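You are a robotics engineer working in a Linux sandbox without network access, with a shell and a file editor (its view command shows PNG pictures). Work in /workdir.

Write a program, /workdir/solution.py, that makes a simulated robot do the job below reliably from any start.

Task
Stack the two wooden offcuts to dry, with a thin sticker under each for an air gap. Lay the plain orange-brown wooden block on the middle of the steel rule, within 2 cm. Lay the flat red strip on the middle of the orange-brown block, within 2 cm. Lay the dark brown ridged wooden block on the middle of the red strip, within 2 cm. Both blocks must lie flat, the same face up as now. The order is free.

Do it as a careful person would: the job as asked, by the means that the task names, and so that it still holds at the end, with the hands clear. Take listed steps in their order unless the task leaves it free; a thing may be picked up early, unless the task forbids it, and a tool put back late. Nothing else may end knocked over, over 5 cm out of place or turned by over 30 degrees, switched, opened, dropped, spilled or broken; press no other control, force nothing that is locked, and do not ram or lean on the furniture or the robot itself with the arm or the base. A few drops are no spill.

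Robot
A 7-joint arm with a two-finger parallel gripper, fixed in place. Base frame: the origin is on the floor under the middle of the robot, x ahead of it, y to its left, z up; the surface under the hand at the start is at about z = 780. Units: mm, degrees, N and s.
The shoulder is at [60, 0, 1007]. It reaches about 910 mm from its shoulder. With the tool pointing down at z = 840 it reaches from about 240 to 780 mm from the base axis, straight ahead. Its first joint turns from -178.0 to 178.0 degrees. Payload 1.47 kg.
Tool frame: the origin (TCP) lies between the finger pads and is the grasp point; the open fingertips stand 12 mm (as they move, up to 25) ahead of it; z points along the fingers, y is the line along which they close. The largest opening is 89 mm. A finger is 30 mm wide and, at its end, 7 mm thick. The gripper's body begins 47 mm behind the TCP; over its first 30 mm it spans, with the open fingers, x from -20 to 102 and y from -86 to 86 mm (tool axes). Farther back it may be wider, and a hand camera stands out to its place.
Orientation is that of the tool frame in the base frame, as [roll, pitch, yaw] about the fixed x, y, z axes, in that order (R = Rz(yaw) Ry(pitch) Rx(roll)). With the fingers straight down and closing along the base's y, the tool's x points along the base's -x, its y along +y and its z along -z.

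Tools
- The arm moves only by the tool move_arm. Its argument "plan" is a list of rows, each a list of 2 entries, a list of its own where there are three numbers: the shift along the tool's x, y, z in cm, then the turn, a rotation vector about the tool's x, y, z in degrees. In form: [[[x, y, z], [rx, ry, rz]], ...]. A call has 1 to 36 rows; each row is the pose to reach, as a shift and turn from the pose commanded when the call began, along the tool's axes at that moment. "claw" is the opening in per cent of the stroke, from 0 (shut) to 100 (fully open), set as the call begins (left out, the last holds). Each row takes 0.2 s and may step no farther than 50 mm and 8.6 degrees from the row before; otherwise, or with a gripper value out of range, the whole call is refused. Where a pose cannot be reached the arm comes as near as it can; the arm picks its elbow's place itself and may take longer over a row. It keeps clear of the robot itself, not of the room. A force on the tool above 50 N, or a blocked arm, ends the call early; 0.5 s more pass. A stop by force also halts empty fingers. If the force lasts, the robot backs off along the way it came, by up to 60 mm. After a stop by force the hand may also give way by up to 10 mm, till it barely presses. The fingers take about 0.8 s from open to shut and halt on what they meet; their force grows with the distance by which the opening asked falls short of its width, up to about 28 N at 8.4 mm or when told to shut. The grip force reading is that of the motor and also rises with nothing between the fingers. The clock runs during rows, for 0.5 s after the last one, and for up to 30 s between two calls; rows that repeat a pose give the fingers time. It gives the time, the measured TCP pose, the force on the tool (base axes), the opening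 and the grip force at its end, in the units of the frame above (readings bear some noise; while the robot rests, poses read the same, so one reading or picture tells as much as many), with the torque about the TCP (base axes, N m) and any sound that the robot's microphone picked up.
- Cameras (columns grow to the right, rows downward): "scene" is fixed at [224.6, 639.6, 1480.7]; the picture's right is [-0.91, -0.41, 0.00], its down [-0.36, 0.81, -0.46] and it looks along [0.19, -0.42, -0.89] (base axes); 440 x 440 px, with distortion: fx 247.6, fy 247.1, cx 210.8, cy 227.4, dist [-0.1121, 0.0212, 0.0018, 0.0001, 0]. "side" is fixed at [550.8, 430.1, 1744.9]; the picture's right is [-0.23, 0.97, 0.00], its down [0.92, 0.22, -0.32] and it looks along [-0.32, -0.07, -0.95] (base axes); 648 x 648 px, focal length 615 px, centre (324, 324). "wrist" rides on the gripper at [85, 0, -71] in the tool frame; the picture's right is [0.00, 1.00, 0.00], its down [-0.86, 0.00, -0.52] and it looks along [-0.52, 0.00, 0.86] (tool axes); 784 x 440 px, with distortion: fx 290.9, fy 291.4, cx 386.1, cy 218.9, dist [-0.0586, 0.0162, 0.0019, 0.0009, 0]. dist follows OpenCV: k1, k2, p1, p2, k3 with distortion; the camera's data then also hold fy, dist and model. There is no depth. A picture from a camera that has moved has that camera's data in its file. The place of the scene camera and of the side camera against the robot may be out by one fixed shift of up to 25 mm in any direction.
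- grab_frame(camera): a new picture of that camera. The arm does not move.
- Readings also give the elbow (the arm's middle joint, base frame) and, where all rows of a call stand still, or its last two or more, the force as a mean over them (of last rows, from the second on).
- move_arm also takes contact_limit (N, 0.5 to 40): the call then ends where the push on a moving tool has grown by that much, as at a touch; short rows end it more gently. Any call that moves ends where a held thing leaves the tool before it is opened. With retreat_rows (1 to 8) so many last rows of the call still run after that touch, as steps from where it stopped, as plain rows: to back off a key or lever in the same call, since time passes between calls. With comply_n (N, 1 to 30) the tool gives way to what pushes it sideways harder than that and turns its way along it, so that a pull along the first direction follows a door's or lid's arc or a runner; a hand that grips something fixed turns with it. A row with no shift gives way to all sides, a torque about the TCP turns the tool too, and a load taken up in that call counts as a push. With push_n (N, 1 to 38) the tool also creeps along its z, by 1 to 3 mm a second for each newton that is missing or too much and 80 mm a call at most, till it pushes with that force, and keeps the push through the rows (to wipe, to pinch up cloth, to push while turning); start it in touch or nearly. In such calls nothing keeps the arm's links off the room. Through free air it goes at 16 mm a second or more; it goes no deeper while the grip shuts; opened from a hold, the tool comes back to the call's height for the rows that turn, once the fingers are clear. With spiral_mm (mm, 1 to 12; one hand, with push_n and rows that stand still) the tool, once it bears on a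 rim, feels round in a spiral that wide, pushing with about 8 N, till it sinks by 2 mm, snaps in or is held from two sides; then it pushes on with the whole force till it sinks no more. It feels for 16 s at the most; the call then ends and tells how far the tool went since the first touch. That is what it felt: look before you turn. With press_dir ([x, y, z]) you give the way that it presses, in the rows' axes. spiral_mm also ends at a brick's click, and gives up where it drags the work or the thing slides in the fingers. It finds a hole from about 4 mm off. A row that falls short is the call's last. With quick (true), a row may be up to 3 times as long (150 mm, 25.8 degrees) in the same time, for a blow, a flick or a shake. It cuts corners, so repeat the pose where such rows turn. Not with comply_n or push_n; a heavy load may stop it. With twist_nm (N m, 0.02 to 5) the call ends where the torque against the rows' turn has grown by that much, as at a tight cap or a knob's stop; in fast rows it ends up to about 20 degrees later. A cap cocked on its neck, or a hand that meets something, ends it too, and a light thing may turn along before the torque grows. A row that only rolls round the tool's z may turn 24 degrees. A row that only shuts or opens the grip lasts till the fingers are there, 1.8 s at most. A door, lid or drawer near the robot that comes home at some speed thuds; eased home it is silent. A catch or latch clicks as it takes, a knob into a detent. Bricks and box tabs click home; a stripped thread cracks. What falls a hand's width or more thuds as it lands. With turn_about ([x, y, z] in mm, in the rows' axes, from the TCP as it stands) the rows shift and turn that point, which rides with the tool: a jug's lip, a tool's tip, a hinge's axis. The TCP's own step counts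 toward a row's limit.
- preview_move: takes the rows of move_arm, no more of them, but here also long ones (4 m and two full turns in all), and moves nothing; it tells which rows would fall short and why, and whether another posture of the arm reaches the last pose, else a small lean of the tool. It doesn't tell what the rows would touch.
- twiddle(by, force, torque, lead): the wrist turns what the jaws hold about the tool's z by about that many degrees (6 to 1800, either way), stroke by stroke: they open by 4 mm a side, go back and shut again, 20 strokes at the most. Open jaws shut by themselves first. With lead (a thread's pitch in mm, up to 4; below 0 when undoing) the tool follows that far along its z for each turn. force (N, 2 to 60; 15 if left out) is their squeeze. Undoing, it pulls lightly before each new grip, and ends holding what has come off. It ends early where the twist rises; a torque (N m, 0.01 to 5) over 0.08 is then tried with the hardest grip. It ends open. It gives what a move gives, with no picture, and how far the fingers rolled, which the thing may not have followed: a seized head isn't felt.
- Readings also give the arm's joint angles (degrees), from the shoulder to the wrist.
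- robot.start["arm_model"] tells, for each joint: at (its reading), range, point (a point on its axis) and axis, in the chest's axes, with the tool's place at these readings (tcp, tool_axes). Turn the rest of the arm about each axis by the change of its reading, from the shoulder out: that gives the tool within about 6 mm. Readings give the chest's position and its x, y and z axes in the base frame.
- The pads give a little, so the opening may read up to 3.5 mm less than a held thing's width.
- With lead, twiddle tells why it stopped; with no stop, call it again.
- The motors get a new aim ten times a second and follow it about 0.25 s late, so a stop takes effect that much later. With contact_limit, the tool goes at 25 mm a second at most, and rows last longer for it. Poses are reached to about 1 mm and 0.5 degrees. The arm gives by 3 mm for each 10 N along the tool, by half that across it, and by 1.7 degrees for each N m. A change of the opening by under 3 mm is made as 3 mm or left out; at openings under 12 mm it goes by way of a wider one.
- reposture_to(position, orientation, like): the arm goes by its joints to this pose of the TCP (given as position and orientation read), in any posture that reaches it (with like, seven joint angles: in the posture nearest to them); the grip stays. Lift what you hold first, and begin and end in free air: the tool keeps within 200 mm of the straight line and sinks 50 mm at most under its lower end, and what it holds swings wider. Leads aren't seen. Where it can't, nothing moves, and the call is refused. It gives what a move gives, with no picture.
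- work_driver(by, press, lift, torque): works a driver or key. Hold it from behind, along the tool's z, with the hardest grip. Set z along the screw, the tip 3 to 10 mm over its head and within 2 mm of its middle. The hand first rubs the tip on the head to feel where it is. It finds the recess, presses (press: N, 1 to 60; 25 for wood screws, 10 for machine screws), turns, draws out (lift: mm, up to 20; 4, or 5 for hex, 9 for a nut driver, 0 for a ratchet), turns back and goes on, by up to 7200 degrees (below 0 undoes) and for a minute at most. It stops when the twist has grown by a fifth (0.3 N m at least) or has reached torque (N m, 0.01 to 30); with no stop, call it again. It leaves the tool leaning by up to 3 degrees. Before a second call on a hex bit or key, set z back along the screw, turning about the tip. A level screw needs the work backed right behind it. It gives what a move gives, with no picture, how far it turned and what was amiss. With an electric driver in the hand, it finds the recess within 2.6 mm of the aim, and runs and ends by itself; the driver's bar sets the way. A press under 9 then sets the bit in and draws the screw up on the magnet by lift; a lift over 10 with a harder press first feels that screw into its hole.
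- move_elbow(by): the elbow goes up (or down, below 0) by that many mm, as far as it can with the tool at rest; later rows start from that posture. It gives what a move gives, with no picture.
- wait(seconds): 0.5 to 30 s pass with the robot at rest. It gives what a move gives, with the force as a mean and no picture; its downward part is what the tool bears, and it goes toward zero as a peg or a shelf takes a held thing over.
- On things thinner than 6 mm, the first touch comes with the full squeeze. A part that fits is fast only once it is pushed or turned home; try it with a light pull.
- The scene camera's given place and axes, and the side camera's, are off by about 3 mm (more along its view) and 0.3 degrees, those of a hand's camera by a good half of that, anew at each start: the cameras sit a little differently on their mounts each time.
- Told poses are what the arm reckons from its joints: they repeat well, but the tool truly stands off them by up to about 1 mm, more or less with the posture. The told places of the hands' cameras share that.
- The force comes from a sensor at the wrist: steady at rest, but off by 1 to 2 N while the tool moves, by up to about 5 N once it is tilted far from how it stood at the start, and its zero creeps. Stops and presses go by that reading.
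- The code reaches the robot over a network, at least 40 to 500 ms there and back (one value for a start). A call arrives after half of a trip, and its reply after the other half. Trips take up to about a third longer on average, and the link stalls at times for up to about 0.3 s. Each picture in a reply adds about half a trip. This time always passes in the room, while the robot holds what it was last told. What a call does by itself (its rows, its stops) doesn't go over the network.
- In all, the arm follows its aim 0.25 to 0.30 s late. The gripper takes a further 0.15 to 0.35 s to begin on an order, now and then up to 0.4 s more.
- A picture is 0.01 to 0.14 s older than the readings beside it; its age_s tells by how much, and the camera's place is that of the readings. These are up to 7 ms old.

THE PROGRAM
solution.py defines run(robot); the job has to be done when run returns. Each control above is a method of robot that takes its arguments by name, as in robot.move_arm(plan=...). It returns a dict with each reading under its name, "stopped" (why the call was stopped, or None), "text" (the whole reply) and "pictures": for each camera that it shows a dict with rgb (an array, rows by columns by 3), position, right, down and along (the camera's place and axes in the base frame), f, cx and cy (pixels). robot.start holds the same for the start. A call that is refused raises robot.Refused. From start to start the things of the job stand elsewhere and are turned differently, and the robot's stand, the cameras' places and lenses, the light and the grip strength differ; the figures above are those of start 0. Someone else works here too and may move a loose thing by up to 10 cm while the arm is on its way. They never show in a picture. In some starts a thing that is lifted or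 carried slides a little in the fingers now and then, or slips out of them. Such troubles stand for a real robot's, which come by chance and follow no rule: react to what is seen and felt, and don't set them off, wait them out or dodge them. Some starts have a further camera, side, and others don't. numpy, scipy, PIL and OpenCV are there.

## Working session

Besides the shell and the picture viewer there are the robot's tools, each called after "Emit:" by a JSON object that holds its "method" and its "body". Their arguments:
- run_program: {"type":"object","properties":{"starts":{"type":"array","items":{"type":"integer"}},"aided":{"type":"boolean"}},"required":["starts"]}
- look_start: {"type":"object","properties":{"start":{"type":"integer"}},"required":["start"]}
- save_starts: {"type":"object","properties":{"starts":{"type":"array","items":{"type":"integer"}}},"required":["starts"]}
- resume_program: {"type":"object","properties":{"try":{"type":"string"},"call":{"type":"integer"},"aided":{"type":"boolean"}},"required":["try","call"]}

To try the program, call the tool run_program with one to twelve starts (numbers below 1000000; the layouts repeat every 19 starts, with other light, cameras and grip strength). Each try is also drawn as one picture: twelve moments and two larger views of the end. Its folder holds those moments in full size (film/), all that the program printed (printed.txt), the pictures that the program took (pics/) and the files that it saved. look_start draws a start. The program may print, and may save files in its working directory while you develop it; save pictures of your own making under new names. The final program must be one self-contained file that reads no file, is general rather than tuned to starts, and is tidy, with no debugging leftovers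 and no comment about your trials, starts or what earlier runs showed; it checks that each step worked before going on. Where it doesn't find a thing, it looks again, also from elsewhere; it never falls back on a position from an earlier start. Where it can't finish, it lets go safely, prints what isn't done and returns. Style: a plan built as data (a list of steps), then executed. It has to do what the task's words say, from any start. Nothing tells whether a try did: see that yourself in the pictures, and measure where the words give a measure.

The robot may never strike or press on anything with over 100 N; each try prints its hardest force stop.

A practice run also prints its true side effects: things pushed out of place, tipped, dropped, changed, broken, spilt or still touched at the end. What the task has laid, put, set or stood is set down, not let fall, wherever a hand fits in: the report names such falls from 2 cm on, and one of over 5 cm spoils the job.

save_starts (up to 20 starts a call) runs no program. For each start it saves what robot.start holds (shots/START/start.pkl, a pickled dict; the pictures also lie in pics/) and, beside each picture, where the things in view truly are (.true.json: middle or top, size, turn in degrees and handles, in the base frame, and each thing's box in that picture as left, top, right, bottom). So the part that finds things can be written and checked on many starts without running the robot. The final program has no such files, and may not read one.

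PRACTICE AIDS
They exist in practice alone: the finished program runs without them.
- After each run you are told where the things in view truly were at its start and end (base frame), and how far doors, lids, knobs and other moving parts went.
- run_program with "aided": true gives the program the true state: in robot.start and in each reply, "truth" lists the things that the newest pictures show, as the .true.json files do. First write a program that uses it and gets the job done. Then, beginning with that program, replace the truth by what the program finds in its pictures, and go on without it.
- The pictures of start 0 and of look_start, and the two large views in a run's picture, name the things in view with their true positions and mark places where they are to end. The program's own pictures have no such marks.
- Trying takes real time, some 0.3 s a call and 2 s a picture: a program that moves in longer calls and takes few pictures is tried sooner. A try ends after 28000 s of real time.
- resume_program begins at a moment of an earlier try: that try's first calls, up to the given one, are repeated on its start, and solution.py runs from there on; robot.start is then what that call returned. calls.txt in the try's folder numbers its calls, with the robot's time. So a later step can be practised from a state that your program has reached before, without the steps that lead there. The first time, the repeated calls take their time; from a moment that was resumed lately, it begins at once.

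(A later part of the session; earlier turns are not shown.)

Emit:
{"method": "run_program", "body": {"starts": [1036,1037,1038,1039,1040,1041,1042,1043,1044,1045,1046,1047]}}

```text
start 1036: the program ran to its end; ended at 147 s after 79 calls; force stops 0; side effects: none; picture: runs/028_start1036/film.png
truly, at the start (base frame, mm): wooden block middle [239.0, 659.0, 797.0], turned 45.0 degrees; steel rule middle [376.0, 312.0, 781.0], turned 136.0 degrees; insulation strip middle [625.0, 48.0, 781.0], turned 45.0 degrees; tag stand middle [552.0, 297.0, 795.0], turned 45.0 degrees
truly, at the end (base frame, mm): wooden block middle [377.0, 311.0, 799.0], turned -44.0 degrees; steel rule middle [376.0, 312.0, 781.0], turned 136.0 degrees; insulation strip middle [379.0, 310.0, 818.0], turned 46.0 degrees; tag stand middle [381.0, 310.0, 834.0], turned -44.0 degrees; marker pen middle [301.0, 601.0, 785.0], turned 42.0 degrees; charger lead middle [536.0, 614.0, 785.0]; black cable cutting middle [716.0, 433.0, 788.0], turned 38.0 degrees; black cable cutting middle [708.0, 456.0, 788.0], turned 38.0 degrees; black cable cutting middle [701.0, 479.0, 788.0], turned 38.0 degrees; black cable cutting middle [694.0, 503.0, 788.0], turned 38.0 degrees
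truly, parts that move: hand micrometer thimble turns from 0 (shut) to 360 (open) degrees: -0 at the start, -0 to -0 on the way, -0 at the end; register cupboard right door turns from 0 (shut) to 105 (open) degrees: 0 at the start, 0 to 0 on the way, 0 at the end; stationery cupboard left door turns from 0 (shut) to 105 (open) degrees: 0 at the start, 0 to 0 on the way, 0 at the end; stationery cupboard right door turns from 0 (shut) to 105 (open) degrees: 0 at the start, 0 to 0 on the way, 0 at the end
Trying again: the red strip was no longer where it had been.
The stack is built.

start 1037: the program ran to its end; ended at 165 s after 93 calls; force stops 0; side effects: none; picture: runs/028_start1037/film.png
truly, at the start (base frame, mm): wooden block middle [219.0, 621.0, 797.0], turned 45.0 degrees; steel rule middle [354.0, 358.0, 781.0], turned -39.0 degrees; insulation strip middle [525.0, 138.0, 781.0], turned 45.0 degrees; tag stand middle [447.0, 387.0, 795.0], turned 45.0 degrees
truly, at the end (base frame, mm): wooden block middle [353.0, 359.0, 799.0], turned -40.0 degrees; steel rule middle [354.0, 358.0, 781.0], turned -39.0 degrees; insulation strip middle [354.0, 358.0, 818.0], turned 50.0 degrees; tag stand middle [353.0, 356.0, 834.0], turned 140.0 degrees; marker pen middle [301.0, 601.0, 785.0], turned 42.0 degrees; charger lead middle [536.0, 614.0, 785.0]; black cable cutting middle [708.0, 456.0, 788.0], turned 38.0 degrees; black cable cutting middle [701.0, 479.0, 788.0], turned 38.0 degrees; black cable cutting middle [715.0, 433.0, 788.0], turned 38.0 degrees; black cable cutting middle [694.0, 503.0, 788.0], turned 38.0 degrees; bent wire middle [656.0, 655.0, 795.0], turned 45.0 degrees
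truly, parts that move: hand micrometer thimble turns from 0 (shut) to 360 (open) degrees: -0 at the start, -0 to -0 on the way, -0 at the end; register cupboard right door turns from 0 (shut) to 105 (open) degrees: 0 at the start, 0 to 0 on the way, 0 at the end
The stack is built.

start 1038: the program ran to its end; ended at 121 s after 70 calls; force stops 0; side effects: none; picture: runs/028_start1038/film.png
truly, at the start (base frame, mm): wooden block middle [78.0, 558.0, 797.0], turned 45.0 degrees; steel rule middle [288.0, 448.0, 781.0], turned -49.0 degrees; insulation strip middle [557.0, 124.0, 781.0], turned 45.0 degrees; tag stand middle [511.0, 366.0, 795.0], turned 45.0 degrees; black cable cutting middle [680.0, 469.0, 788.0], turned 38.0 degrees; black cable cutting middle [673.0, 492.0, 788.0], turned 38.0 degrees; black cable cutting middle [665.0, 515.0, 788.0], turned 38.0 degrees; black cable cutting middle [659.0, 538.0, 788.0], turned 38.0 degrees; charger lead middle [500.0, 649.0, 785.0]; marker pen middle [266.0, 637.0, 785.0], turned 42.0 degrees
truly, at the end (base frame, mm): wooden block middle [289.0, 450.0, 799.0], turned -49.0 degrees; steel rule middle [288.0, 448.0, 781.0], turned -49.0 degrees; insulation strip middle [289.0, 450.0, 818.0], turned 41.0 degrees; tag stand middle [290.0, 450.0, 834.0], turned 131.0 degrees; marker pen middle [266.0, 637.0, 785.0], turned 42.0 degrees; charger lead middle [500.0, 649.0, 785.0]; black cable cutting middle [659.0, 538.0, 788.0], turned 38.0 degrees; black cable cutting middle [665.0, 515.0, 788.0], turned 38.0 degrees; black cable cutting middle [673.0, 492.0, 788.0], turned 38.0 degrees; bent wire middle [620.0, 690.0, 795.0], turned 45.0 degrees; hand micrometer middle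 [80.0, 780.0, 788.0], turned 33.0 degrees; black cable cutting middle [680.0, 469.0, 788.0], turned 38.0 degrees
truly, parts that move: hand micrometer thimble turns from 0 (shut) to 360 (open) degrees: -0 at the start, -0 to -0 on the way, -0 at the end
The stack is built.

start 1039: the program ran to its end; ended at 126 s after 77 calls; force stops 0; side effects: none; picture: runs/028_start1039/film.png
truly, at the start (base frame, mm): wooden block middle [137.0, 676.0, 797.0], turned 45.0 degrees; steel rule middle [342.0, 310.0, 781.0], turned -42.0 degrees; insulation strip middle [607.0, 177.0, 781.0], turned 45.0 degrees; tag stand middle [521.0, 375.0, 795.0], turned 45.0 degrees; marker pen middle [266.0, 637.0, 785.0], turned 42.0 degrees; hand micrometer middle [80.0, 780.0, 788.0], turned 33.0 degrees
truly, at the end (base frame, mm): wooden block middle [340.0, 311.0, 799.0], turned -43.0 degrees; steel rule middle [342.0, 310.0, 781.0], turned -42.0 degrees; insulation strip middle [339.0, 313.0, 818.0], turned 48.0 degrees; tag stand middle [338.0, 314.0, 834.0], turned -42.0 degrees; marker pen middle [266.0, 637.0, 785.0], turned 42.0 degrees; black cable cutting middle [680.0, 469.0, 788.0], turned 38.0 degrees; charger lead middle [501.0, 649.0, 785.0]; black cable cutting middle [673.0, 491.0, 788.0], turned 38.0 degrees; black cable cutting middle [666.0, 515.0, 788.0], turned 38.0 degrees; black cable cutting middle [659.0, 538.0, 788.0], turned 38.0 degrees
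truly, parts that move: hand micrometer thimble turns from 0 (shut) to 360 (open) degrees: -0 at the start, -0 to -0 on the way, -0 at the end
The stack is built.

start 1040: the program ran to its end; ended at 120 s after 72 calls; force stops 0; side effects: none; picture: runs/028_start1040/film.png
truly, at the start (base frame, mm): wooden block middle [44.0, 666.0, 797.0], turned 45.0 degrees; steel rule middle [323.0, 484.0, 781.0], turned -49.0 degrees; insulation strip middle [684.0, 173.0, 781.0], turned 45.0 degrees; tag stand middle [522.0, 303.0, 795.0], turned 45.0 degrees
truly, at the end (base frame, mm): wooden block middle [320.0, 485.0, 799.0], turned -50.0 degrees; steel rule middle [323.0, 484.0, 781.0], turned -49.0 degrees; insulation strip middle [319.0, 486.0, 818.0], turned 41.0 degrees; tag stand middle [317.0, 488.0, 834.0], turned 131.0 degrees; marker pen middle [301.0, 672.0, 785.0], turned 42.0 degrees; charger lead middle [536.0, 685.0, 785.0]; black cable cutting middle [694.0, 574.0, 788.0], turned 38.0 degrees; black cable cutting middle [701.0, 550.0, 788.0], turned 38.0 degrees; hand micrometer middle [116.0, 815.0, 788.0], turned 33.0 degrees; black cable cutting middle [708.0, 527.0, 788.0], turned 38.0 degrees; bent wire middle [656.0, 725.0, 795.0], turned 45.0 degrees; black cable cutting middle [716.0, 504.0, 788.0], turned 38.0 degrees
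truly, parts that move: hand micrometer thimble turns from 0 (shut) to 360 (open) degrees: -0 at the start, -0 to -0 on the way, -0 at the end; water bath thermostat dial turns from 0 (shut) to 180 (open) degrees: -0 at the start, -0 to -0 on the way, -0 at the end; register cupboard left door turns from 0 (shut) to 105 (open) degrees: 0 at the start, 0 to 0 on the way, 0 at the end; register cupboard right door turns from 0 (shut) to 105 (open) degrees: 0 at the start, 0 to 0 on the way, 0 at the end; stationery cupboard left door turns from 0 (shut) to 105 (open) degrees: 0 at the start, 0 to 0 on the way, 0 at the end
The stack is built.

start 1041: the program ran to its end; ended at 148 s after 94 calls; force stops 0; side effects: none; picture: runs/028_start1041/film.png
truly, at the start (base frame, mm): wooden block middle [144.0, 638.0, 797.0], turned 45.0 degrees; steel rule middle [253.0, 420.0, 781.0], turned -48.0 degrees; insulation strip middle [421.0, 230.0, 781.0], turned 45.0 degrees; tag stand middle [371.0, 413.0, 795.0], turned 45.0 degrees; marker pen middle [266.0, 637.0, 785.0], turned 42.0 degrees; hand micrometer middle [80.0, 780.0, 788.0], turned 33.0 degrees
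truly, at the end (base frame, mm): wooden block middle [252.0, 419.0, 799.0], turned -48.0 degrees; steel rule middle [253.0, 420.0, 781.0], turned -48.0 degrees; insulation strip middle [253.0, 419.0, 818.0], turned 41.0 degrees; tag stand middle [255.0, 420.0, 834.0], turned 131.0 degrees; marker pen middle [266.0, 637.0, 785.0], turned 42.0 degrees; charger lead middle [500.0, 649.0, 785.0]; hand micrometer middle [80.0, 780.0, 788.0], turned 33.0 degrees
truly, parts that move: register cupboard right door turns from 0 (shut) to 105 (open) degrees: 0 at the start, 0 to 0 on the way, 0 at the end; stationery cupboard left door turns from 0 (shut) to 105 (open) degrees: 0 at the start, 0 to 0 on the way, 0 at the end; hand micrometer thimble turns from 0 (shut) to 360 (open) degrees: -0 at the start, -0 to -0 on the way, -0 at the end; register cupboard key turns from 0 (shut) to 90 (open) degrees: -0 at the start, -0 to -0 on the way, -0 at the end
The stack is built.

start 1042: the program ran to its end; ended at 116 s after 72 calls; force stops 0; side effects: none; picture: runs/028_start1042/film.png
truly, at the start (base frame, mm): wooden block middle [132.0, 745.0, 797.0], turned 45.0 degrees; steel rule middle [252.0, 484.0, 781.0], turned -49.0 degrees; insulation strip middle [656.0, 182.0, 781.0], turned 45.0 degrees; tag stand middle [491.0, 368.0, 795.0], turned 45.0 degrees; marker pen middle [231.0, 672.0, 785.0], turned 42.0 degrees; charger lead middle [465.0, 685.0, 785.0]
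truly, at the end (base frame, mm): wooden block middle [253.0, 483.0, 799.0], turned -50.0 degrees; steel rule middle [252.0, 484.0, 781.0], turned -49.0 degrees; insulation strip middle [254.0, 484.0, 818.0], turned 41.0 degrees; tag stand middle [254.0, 486.0, 834.0], turned 131.0 degrees; marker pen middle [231.0, 672.0, 785.0], turned 42.0 degrees; charger lead middle [465.0, 685.0, 785.0]; black cable cutting middle [623.0, 574.0, 788.0], turned 38.0 degrees; black cable cutting middle [630.0, 550.0, 788.0], turned 38.0 degrees; black cable cutting middle [637.0, 527.0, 788.0], turned 38.0 degrees; hand micrometer middle [45.0, 815.0, 788.0], turned 33.0 degrees; bent wire middle [585.0, 725.0, 795.0], turned 45.0 degrees; black cable cutting middle [645.0, 504.0, 788.0], turned 38.0 degrees
truly, parts that move: hand micrometer thimble turns from 0 (shut) to 360 (open) degrees: -0 at the start, -0 to -0 on the way, -0 at the end; stationery cupboard left door turns from 0 (shut) to 105 (open) degrees: 0 at the start, 0 to 0 on the way, 0 at the end
The stack is built.

start 1043: the program ran to its end; ended at 123 s after 72 calls; force stops 0; side effects: none; picture: runs/028_start1043/film.png
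truly, at the start (base frame, mm): wooden block middle [-2.0, 719.0, 797.0], turned 45.0 degrees; steel rule middle [288.0, 519.0, 781.0], turned -49.0 degrees; insulation strip middle [530.0, 185.0, 781.0], turned 45.0 degrees; tag stand middle [513.0, 416.0, 795.0], turned 45.0 degrees; black cable cutting middle [680.0, 539.0, 788.0], turned 38.0 degrees; black cable cutting middle [673.0, 562.0, 788.0], turned 38.0 degrees
truly, at the end (base frame, mm): wooden block middle [288.0, 519.0, 799.0], turned -50.0 degrees; steel rule middle [288.0, 519.0, 781.0], turned -49.0 degrees; insulation strip middle [289.0, 520.0, 818.0], turned 40.0 degrees; tag stand middle [288.0, 520.0, 834.0], turned 130.0 degrees; marker pen middle [266.0, 707.0, 785.0], turned 42.0 degrees; charger lead middle [501.0, 720.0, 785.0]; black cable cutting middle [659.0, 609.0, 788.0], turned 38.0 degrees; black cable cutting middle [666.0, 585.0, 788.0], turned 38.0 degrees; black cable cutting middle [673.0, 562.0, 788.0], turned 38.0 degrees; hand micrometer middle [81.0, 851.0, 788.0], turned 33.0 degrees; bent wire middle [621.0, 761.0, 795.0], turned 45.0 degrees; black cable cutting middle [680.0, 539.0, 788.0], turned 38.0 degrees
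truly, parts that move: hand micrometer thimble turns from 0 (shut) to 360 (open) degrees: -0 at the start, -0 to -0 on the way, -0 at the end; water bath thermostat dial turns from 0 (shut) to 180 (open) degrees: -0 at the start, -0 to -0 on the way, -0 at the end; register cupboard left door turns from 0 (shut) to 105 (open) degrees: 0 at the start, 0 to 0 on the way, 0 at the end; register cupboard right door turns from 0 (shut) to 105 (open) degrees: 0 at the start, 0 to 0 on the way, 0 at the end; stationery cupboard left door turns from 0 (shut) to 105 (open) degrees: 0 at the start, 0 to 0 on the way, 0 at the end
The stack is built.

start 1044: the program ran to its end; ended at 116 s after 70 calls; force stops 0; side effects: none; picture: runs/028_start1044/film.png
truly, at the start (base frame, mm): wooden block middle [64.0, 581.0, 797.0], turned 45.0 degrees; steel rule middle [261.0, 487.0, 781.0], turned 135.0 degrees; insulation strip middle [688.0, 190.0, 781.0], turned 45.0 degrees; tag stand middle [564.0, 338.0, 795.0], turned 45.0 degrees
truly, at the end (base frame, mm): wooden block middle [262.0, 487.0, 799.0], turned -44.0 degrees; steel rule middle [261.0, 487.0, 781.0], turned 135.0 degrees; insulation strip middle [262.0, 485.0, 818.0], turned 45.0 degrees; tag stand middle [263.0, 486.0, 834.0], turned -45.0 degrees; marker pen middle [301.0, 601.0, 785.0], turned 42.0 degrees; hand micrometer middle [116.0, 745.0, 788.0], turned 33.0 degrees; charger lead middle [536.0, 614.0, 785.0]; hand micrometer thimble middle [153.0, 795.0, 789.0], turned to -0.0 degrees (shut 0.0, open 360.0); bent wire middle [656.0, 655.0, 795.0], turned 45.0 degrees
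truly, parts that move: hand micrometer thimble turns from 0 (shut) to 360 (open) degrees: -0 at the start, -0 to -0 on the way, -0 at the end
The stack is built.

start 1045: the program ran to its end; ended at 129 s after 71 calls; force stops 0; side effects: none; picture: runs/028_start1045/film.png
truly, at the start (base frame, mm): wooden block middle [91.0, 605.0, 797.0], turned 45.0 degrees; steel rule middle [323.0, 413.0, 781.0], turned -49.0 degrees; insulation strip middle [636.0, 247.0, 781.0], turned 45.0 degrees; tag stand middle [558.0, 281.0, 795.0], turned 45.0 degrees; marker pen middle [301.0, 601.0, 785.0], turned 42.0 degrees; hand micrometer middle [116.0, 745.0, 788.0], turned 33.0 degrees; hand micrometer thimble middle [153.0, 795.0, 789.0], turned to -0.0 degrees (shut 0.0, open 360.0)
truly, at the end (base frame, mm): wooden block middle [327.0, 413.0, 799.0], turned -49.0 degrees; steel rule middle [323.0, 413.0, 781.0], turned -49.0 degrees; insulation strip middle [330.0, 412.0, 818.0], turned 41.0 degrees; tag stand middle [333.0, 411.0, 834.0], turned 131.0 degrees; marker pen middle [301.0, 601.0, 785.0], turned 42.0 degrees; charger lead middle [536.0, 614.0, 785.0]; black cable cutting middle [694.0, 503.0, 788.0], turned 38.0 degrees; black cable cutting middle [701.0, 479.0, 788.0], turned 38.0 degrees; black cable cutting middle [708.0, 456.0, 788.0], turned 38.0 degrees; bent wire middle [656.0, 655.0, 795.0], turned 45.0 degrees; black cable cutting middle [716.0, 433.0, 788.0], turned 38.0 degrees; hand micrometer middle [116.0, 745.0, 788.0], turned 33.0 degrees
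truly, parts that move: hand micrometer thimble turns from 0 (shut) to 360 (open) degrees: -0 at the start, -0 to -0 on the way, -0 at the end; stationery cupboard left door turns from 0 (shut) to 105 (open) degrees: 0 at the start, 0 to 0 on the way, 0 at the end
The stack is built.

start 1046: the program ran to its end; ended at 168 s after 84 calls; force stops 0; side effects: none; picture: runs/028_start1046/film.png
truly, at the start (base frame, mm): wooden block middle [-1.0, 625.0, 797.0], turned 45.0 degrees; steel rule middle [217.0, 448.0, 781.0], turned -49.0 degrees; insulation strip middle [602.0, 115.0, 781.0], turned 45.0 degrees; tag stand middle [420.0, 267.0, 795.0], turned 45.0 degrees; black cable cutting middle [609.0, 469.0, 788.0], turned 38.0 degrees; black cable cutting middle [602.0, 492.0, 788.0], turned 38.0 degrees; black cable cutting middle [595.0, 515.0, 788.0], turned 38.0 degrees; black cable cutting middle [588.0, 538.0, 788.0], turned 38.0 degrees; charger lead middle [430.0, 649.0, 785.0]
truly, at the end (base frame, mm): wooden block middle [215.0, 452.0, 799.0], turned -49.0 degrees; steel rule middle [217.0, 448.0, 781.0], turned -49.0 degrees; insulation strip middle [215.0, 455.0, 818.0], turned 40.0 degrees; tag stand middle [210.0, 458.0, 834.0], turned 130.0 degrees; marker pen middle [195.0, 637.0, 785.0], turned 42.0 degrees; charger lead middle [430.0, 649.0, 785.0]; black cable cutting middle [588.0, 538.0, 788.0], turned 38.0 degrees; hand micrometer middle [10.0, 780.0, 788.0], turned 33.0 degrees; black cable cutting middle [595.0, 515.0, 788.0], turned 38.0 degrees; black cable cutting middle [602.0, 492.0, 788.0], turned 38.0 degrees; bent wire middle [550.0, 690.0, 795.0], turned 45.0 degrees; black cable cutting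 middle [609.0, 469.0, 788.0], turned 38.0 degrees
truly, parts that move: hand micrometer thimble turns from 0 (shut) to 360 (open) degrees: -0 at the start, -0 to -0 on the way, -0 at the end; water bath thermostat dial turns from 0 (shut) to 180 (open) degrees: -0 at the start, -0 to -0 on the way, -0 at the end; register cupboard key turns from 0 (shut) to 90 (open) degrees: -0 at the start, -0 to -0 on the way, -0 at the end; register cupboard right door turns from 0 (shut) to 105 (open) degrees: 0 at the start, 0 to 0 on the way, 0 at the end; stationery cupboard left door turns from 0 (shut) to 105 (open) degrees: 0 at the start, 0 to 0 on the way, 0 at the end
Trying again: the red strip was no longer where it had been.
The stack is built.

start 1047: the program ran to its end; ended at 139 s after 72 calls; force stops 0; side effects: none; picture: runs/028_start1047/film.png
truly, at the start (base frame, mm): wooden block middle [20.0, 697.0, 797.0], turned 45.0 degrees; steel rule middle [252.0, 484.0, 781.0], turned -49.0 degrees; insulation strip middle [618.0, 290.0, 781.0], turned 45.0 degrees; tag stand middle [481.0, 392.0, 795.0], turned 45.0 degrees; black cable cutting middle [645.0, 504.0, 788.0], turned 38.0 degrees; black cable cutting middle [637.0, 527.0, 788.0], turned 38.0 degrees; black cable cutting middle [630.0, 550.0, 788.0], turned 38.0 degrees; black cable cutting middle [623.0, 574.0, 788.0], turned 38.0 degrees
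truly, at the end (base frame, mm): wooden block middle [253.0, 482.0, 799.0], turned -49.0 degrees; steel rule middle [252.0, 484.0, 781.0], turned -49.0 degrees; insulation strip middle [254.0, 481.0, 818.0], turned 41.0 degrees; tag stand middle [258.0, 479.0, 834.0], turned 131.0 degrees; marker pen middle [231.0, 672.0, 785.0], turned 42.0 degrees; charger lead middle [465.0, 685.0, 785.0]; black cable cutting middle [623.0, 574.0, 788.0], turned 38.0 degrees; black cable cutting middle [630.0, 550.0, 788.0], turned 38.0 degrees; black cable cutting middle [637.0, 527.0, 788.0], turned 38.0 degrees; bent wire middle [585.0, 725.0, 795.0], turned 45.0 degrees; hand micrometer middle [45.0, 815.0, 788.0], turned 33.0 degrees; black cable cutting middle [645.0, 504.0, 788.0], turned 38.0 degrees
truly, parts that move: hand micrometer thimble turns from 0 (shut) to 360 (open) degrees: -0 at the start, -0 to -0 on the way, -0 at the end; water bath thermostat dial turns from 0 (shut) to 180 (open) degrees: -0 at the start, -0 to -0 on the way, -0 at the end; water bath power switch turns from 0 (shut) to 50 (open) degrees: -0 at the start, -0 to -0 on the way, -0 at the end; stationery cupboard left door turns from 0 (shut) to 105 (open) degrees: 0 at the start, 0 to 0 on the way, 0 at the end
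The stack is built.
```

View /workdir/runs/028_start1046/film.png

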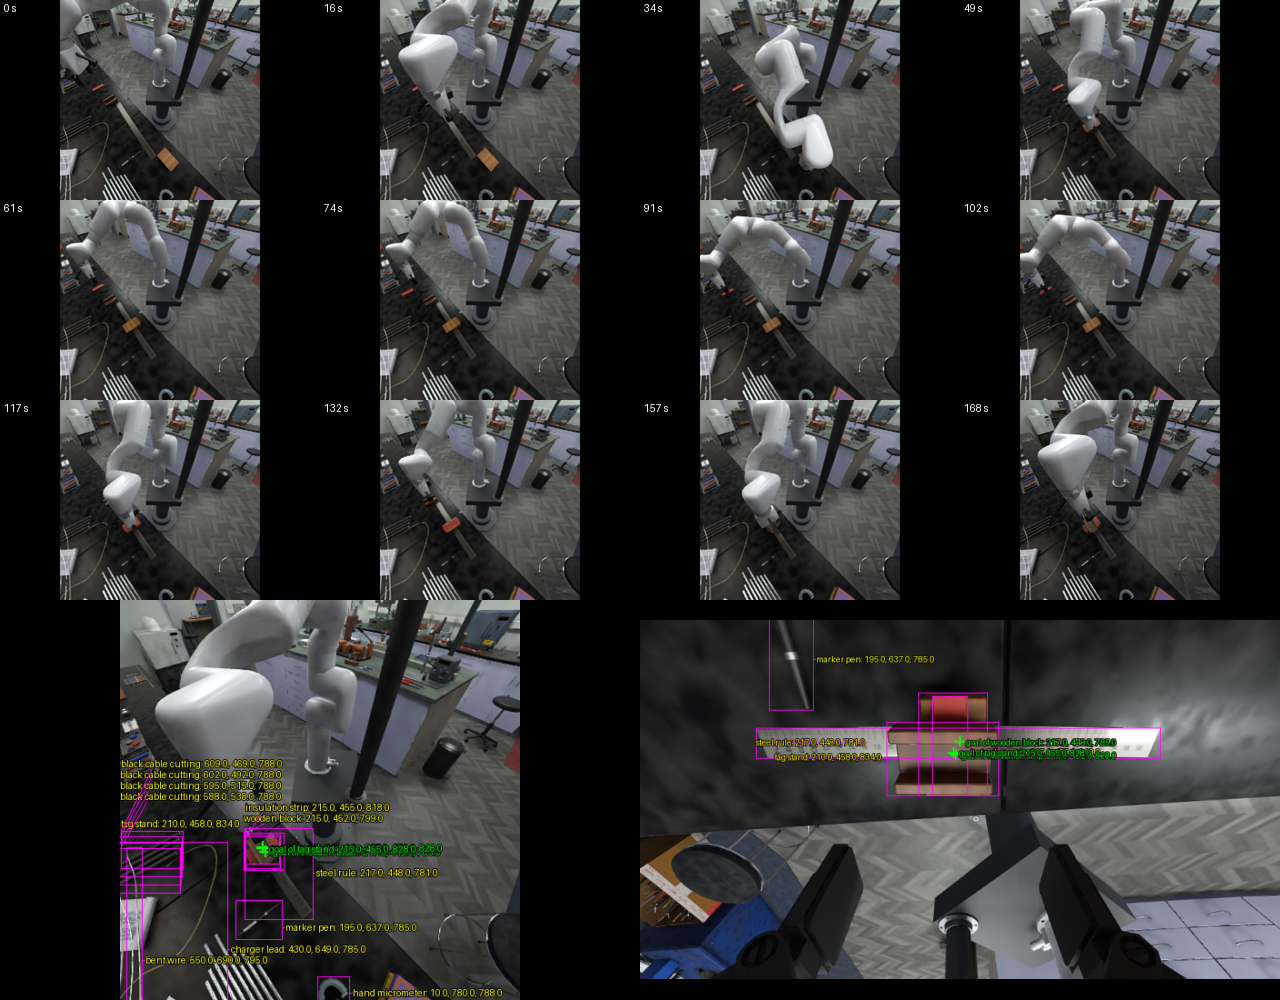

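```bash
cd /workdir && ls runs/028_start1046 runs/028_start1046/pics; cut -c1-170 runs/028_start1046/calls.txt | head -90; cat tmp/pics.py
```

```text
runs/028_start1046:
calls.txt
film
film.png
pics
printed.txt
solution.py

runs/028_start1046/pics:
000_scene.json
000_scene.png
000_side.json
000_side.png
000_wrist.json
000_wrist.png
002_wrist.json
002_wrist.png
005_wrist.json
005_wrist.png
007_wrist.json
007_wrist.png
010_wrist.json
010_wrist.png
014_wrist.json
014_wrist.png
020_wrist.json
020_wrist.png
022_wrist.json
022_wrist.png
025_wrist.json
025_wrist.png
033_wrist.json
033_wrist.png
036_wrist.json
036_wrist.png
041_wrist.json
041_wrist.png
046_wrist.json
046_wrist.png
049_wrist.json
049_wrist.png
051_wrist.json
051_wrist.png
057_wrist.json
057_wrist.png
062_wrist.json
062_wrist.png
065_wrist.json
065_wrist.png
067_wrist.json
067_wrist.png
070_wrist.json
070_wrist.png
072_wrist.json
072_wrist.png
080_wrist.json
080_wrist.png
082_wrist.json
082_wrist.png
086_wrist.json
086_wrist.png
091_wrist.json
091_wrist.png
093_wrist.json
093_wrist.png
095_wrist.json
095_wrist.png
098_wrist.json
098_wrist.png
105_wrist.json
105_wrist.png
108_wrist.json
108_wrist.png
1 3.5 s reposture_to
2 3.9 s grab_frame
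3 11.2 s reposture_to
4 11.6 s grab_frame
5 16.1 s move_arm
6 16.5 s grab_frame
7 21.3 s move_arm
8 21.6 s grab_frame
9 23.6 s move_arm
10 25.3 s move_arm
11 25.6 s grab_frame
12 27.3 s move_arm
13 31.8 s move_arm
14 33.8 s move_arm
15 34.2 s grab_frame
16 37.0 s move_arm
17 37.4 s grab_frame
18 43.2 s move_arm
19 43.6 s grab_frame
20 49.1 s move_arm
21 50.6 s move_arm
22 52.3 s move_arm
23 53.8 s move_arm
24 55.9 s move_arm
25 56.2 s grab_frame
26 61.1 s move_arm
27 61.4 s grab_frame
28 63.9 s move_arm
29 65.6 s move_arm
30 69.1 s move_arm
31 69.4 s grab_frame
32 72.0 s move_arm
33 74.3 s move_arm
34 76.0 s move_arm
35 76.3 s grab_frame
36 79.9 s move_arm
37 80.3 s grab_frame
38 83.4 s move_arm
39 83.7 s grab_frame
40 86.2 s move_arm
41 87.9 s move_arm
42 91.4 s move_arm
43 91.7 s grab_frame
44 93.4 s move_arm
45 96.8 s move_arm
46 98.5 s move_arm
47 98.9 s grab_frame
48 102.1 s move_arm
49 102.5 s grab_frame
50 105.6 s move_arm
51 106.0 s grab_frame
52 110.1 s move_arm
53 110.4 s grab_frame
54 113.1 s move_arm
55 113.5 s grab_frame
56 116.9 s move_arm
57 118.4 s move_arm
58 119.9 s move_arm
59 121.8 s move_arm
60 123.9 s move_arm
61 124.2 s grab_frame
62 127.9 s move_arm
63 128.3 s grab_frame
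64 130.2 s move_arm
65 131.9 s move_arm
66 132.3 s grab_frame
67 134.0 s move_arm
68 138.5 s move_arm
69 140.7 s move_arm
70 141.1 s grab_frame
71 143.3 s move_arm
72 143.7 s grab_frame
73 147.9 s move_arm
74 148.3 s grab_frame
75 151.4 s move_arm
76 151.7 s grab_frame
77 155.7 s move_arm
78 157.2 s move_arm
79 158.9 s move_arm
80 160.4 s move_arm
81 164.5 s move_arm
82 164.9 s grab_frame
83 167.2 s move_arm
84 167.6 s grab_frame
import sys,glob,json,cv2,numpy as np
sys.path.insert(0,'tmp')
exec(''.join(open('src/'+f).read() for f in ('a_head.py','b_vision.py','c_arm.py','d_bench.py')))
from mont import mont
def load(f,width=88.8):
    p=json.load(open(f[:-3]+'json')); p=p.get('camera',p); p['rgb']=cv2.imread(f)[:,:,::-1].copy()
    R=np.array([p['right'],p['down'],p['along']]).T; Rt=np.array([[0,1,0],[-.857,0,-.515],[-.515,0,.857]]).T
    H=np.eye(4); H[:3,:3]=R@np.linalg.inv(Rt); H[:3,3]=np.array(p['position'])-H[:3,:3]@[85,0,-71]
    return p,H,View(p,H,width)
if __name__=='__main__':
    fs=sorted(glob.glob(sys.argv[1]+'/pics/*_wrist.png')); a,b=int(sys.argv[2]),int(sys.argv[3]); ims=[]
    for f in fs[a:b]:
        p,H,v=load(f); im=cv2.imread(f); cv2.putText(im,'%s z%d'%(f[-13:-10],H[2,3]),(5,25),0,.9,(0,255,0),2); ims.append(im)
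    print(len(fs)); mont(ims,4,420,'tmp/a.png')
```

```bash
cd /workdir && python tmp/pics.py runs/028_start1046 8 20
```

```text
30
```

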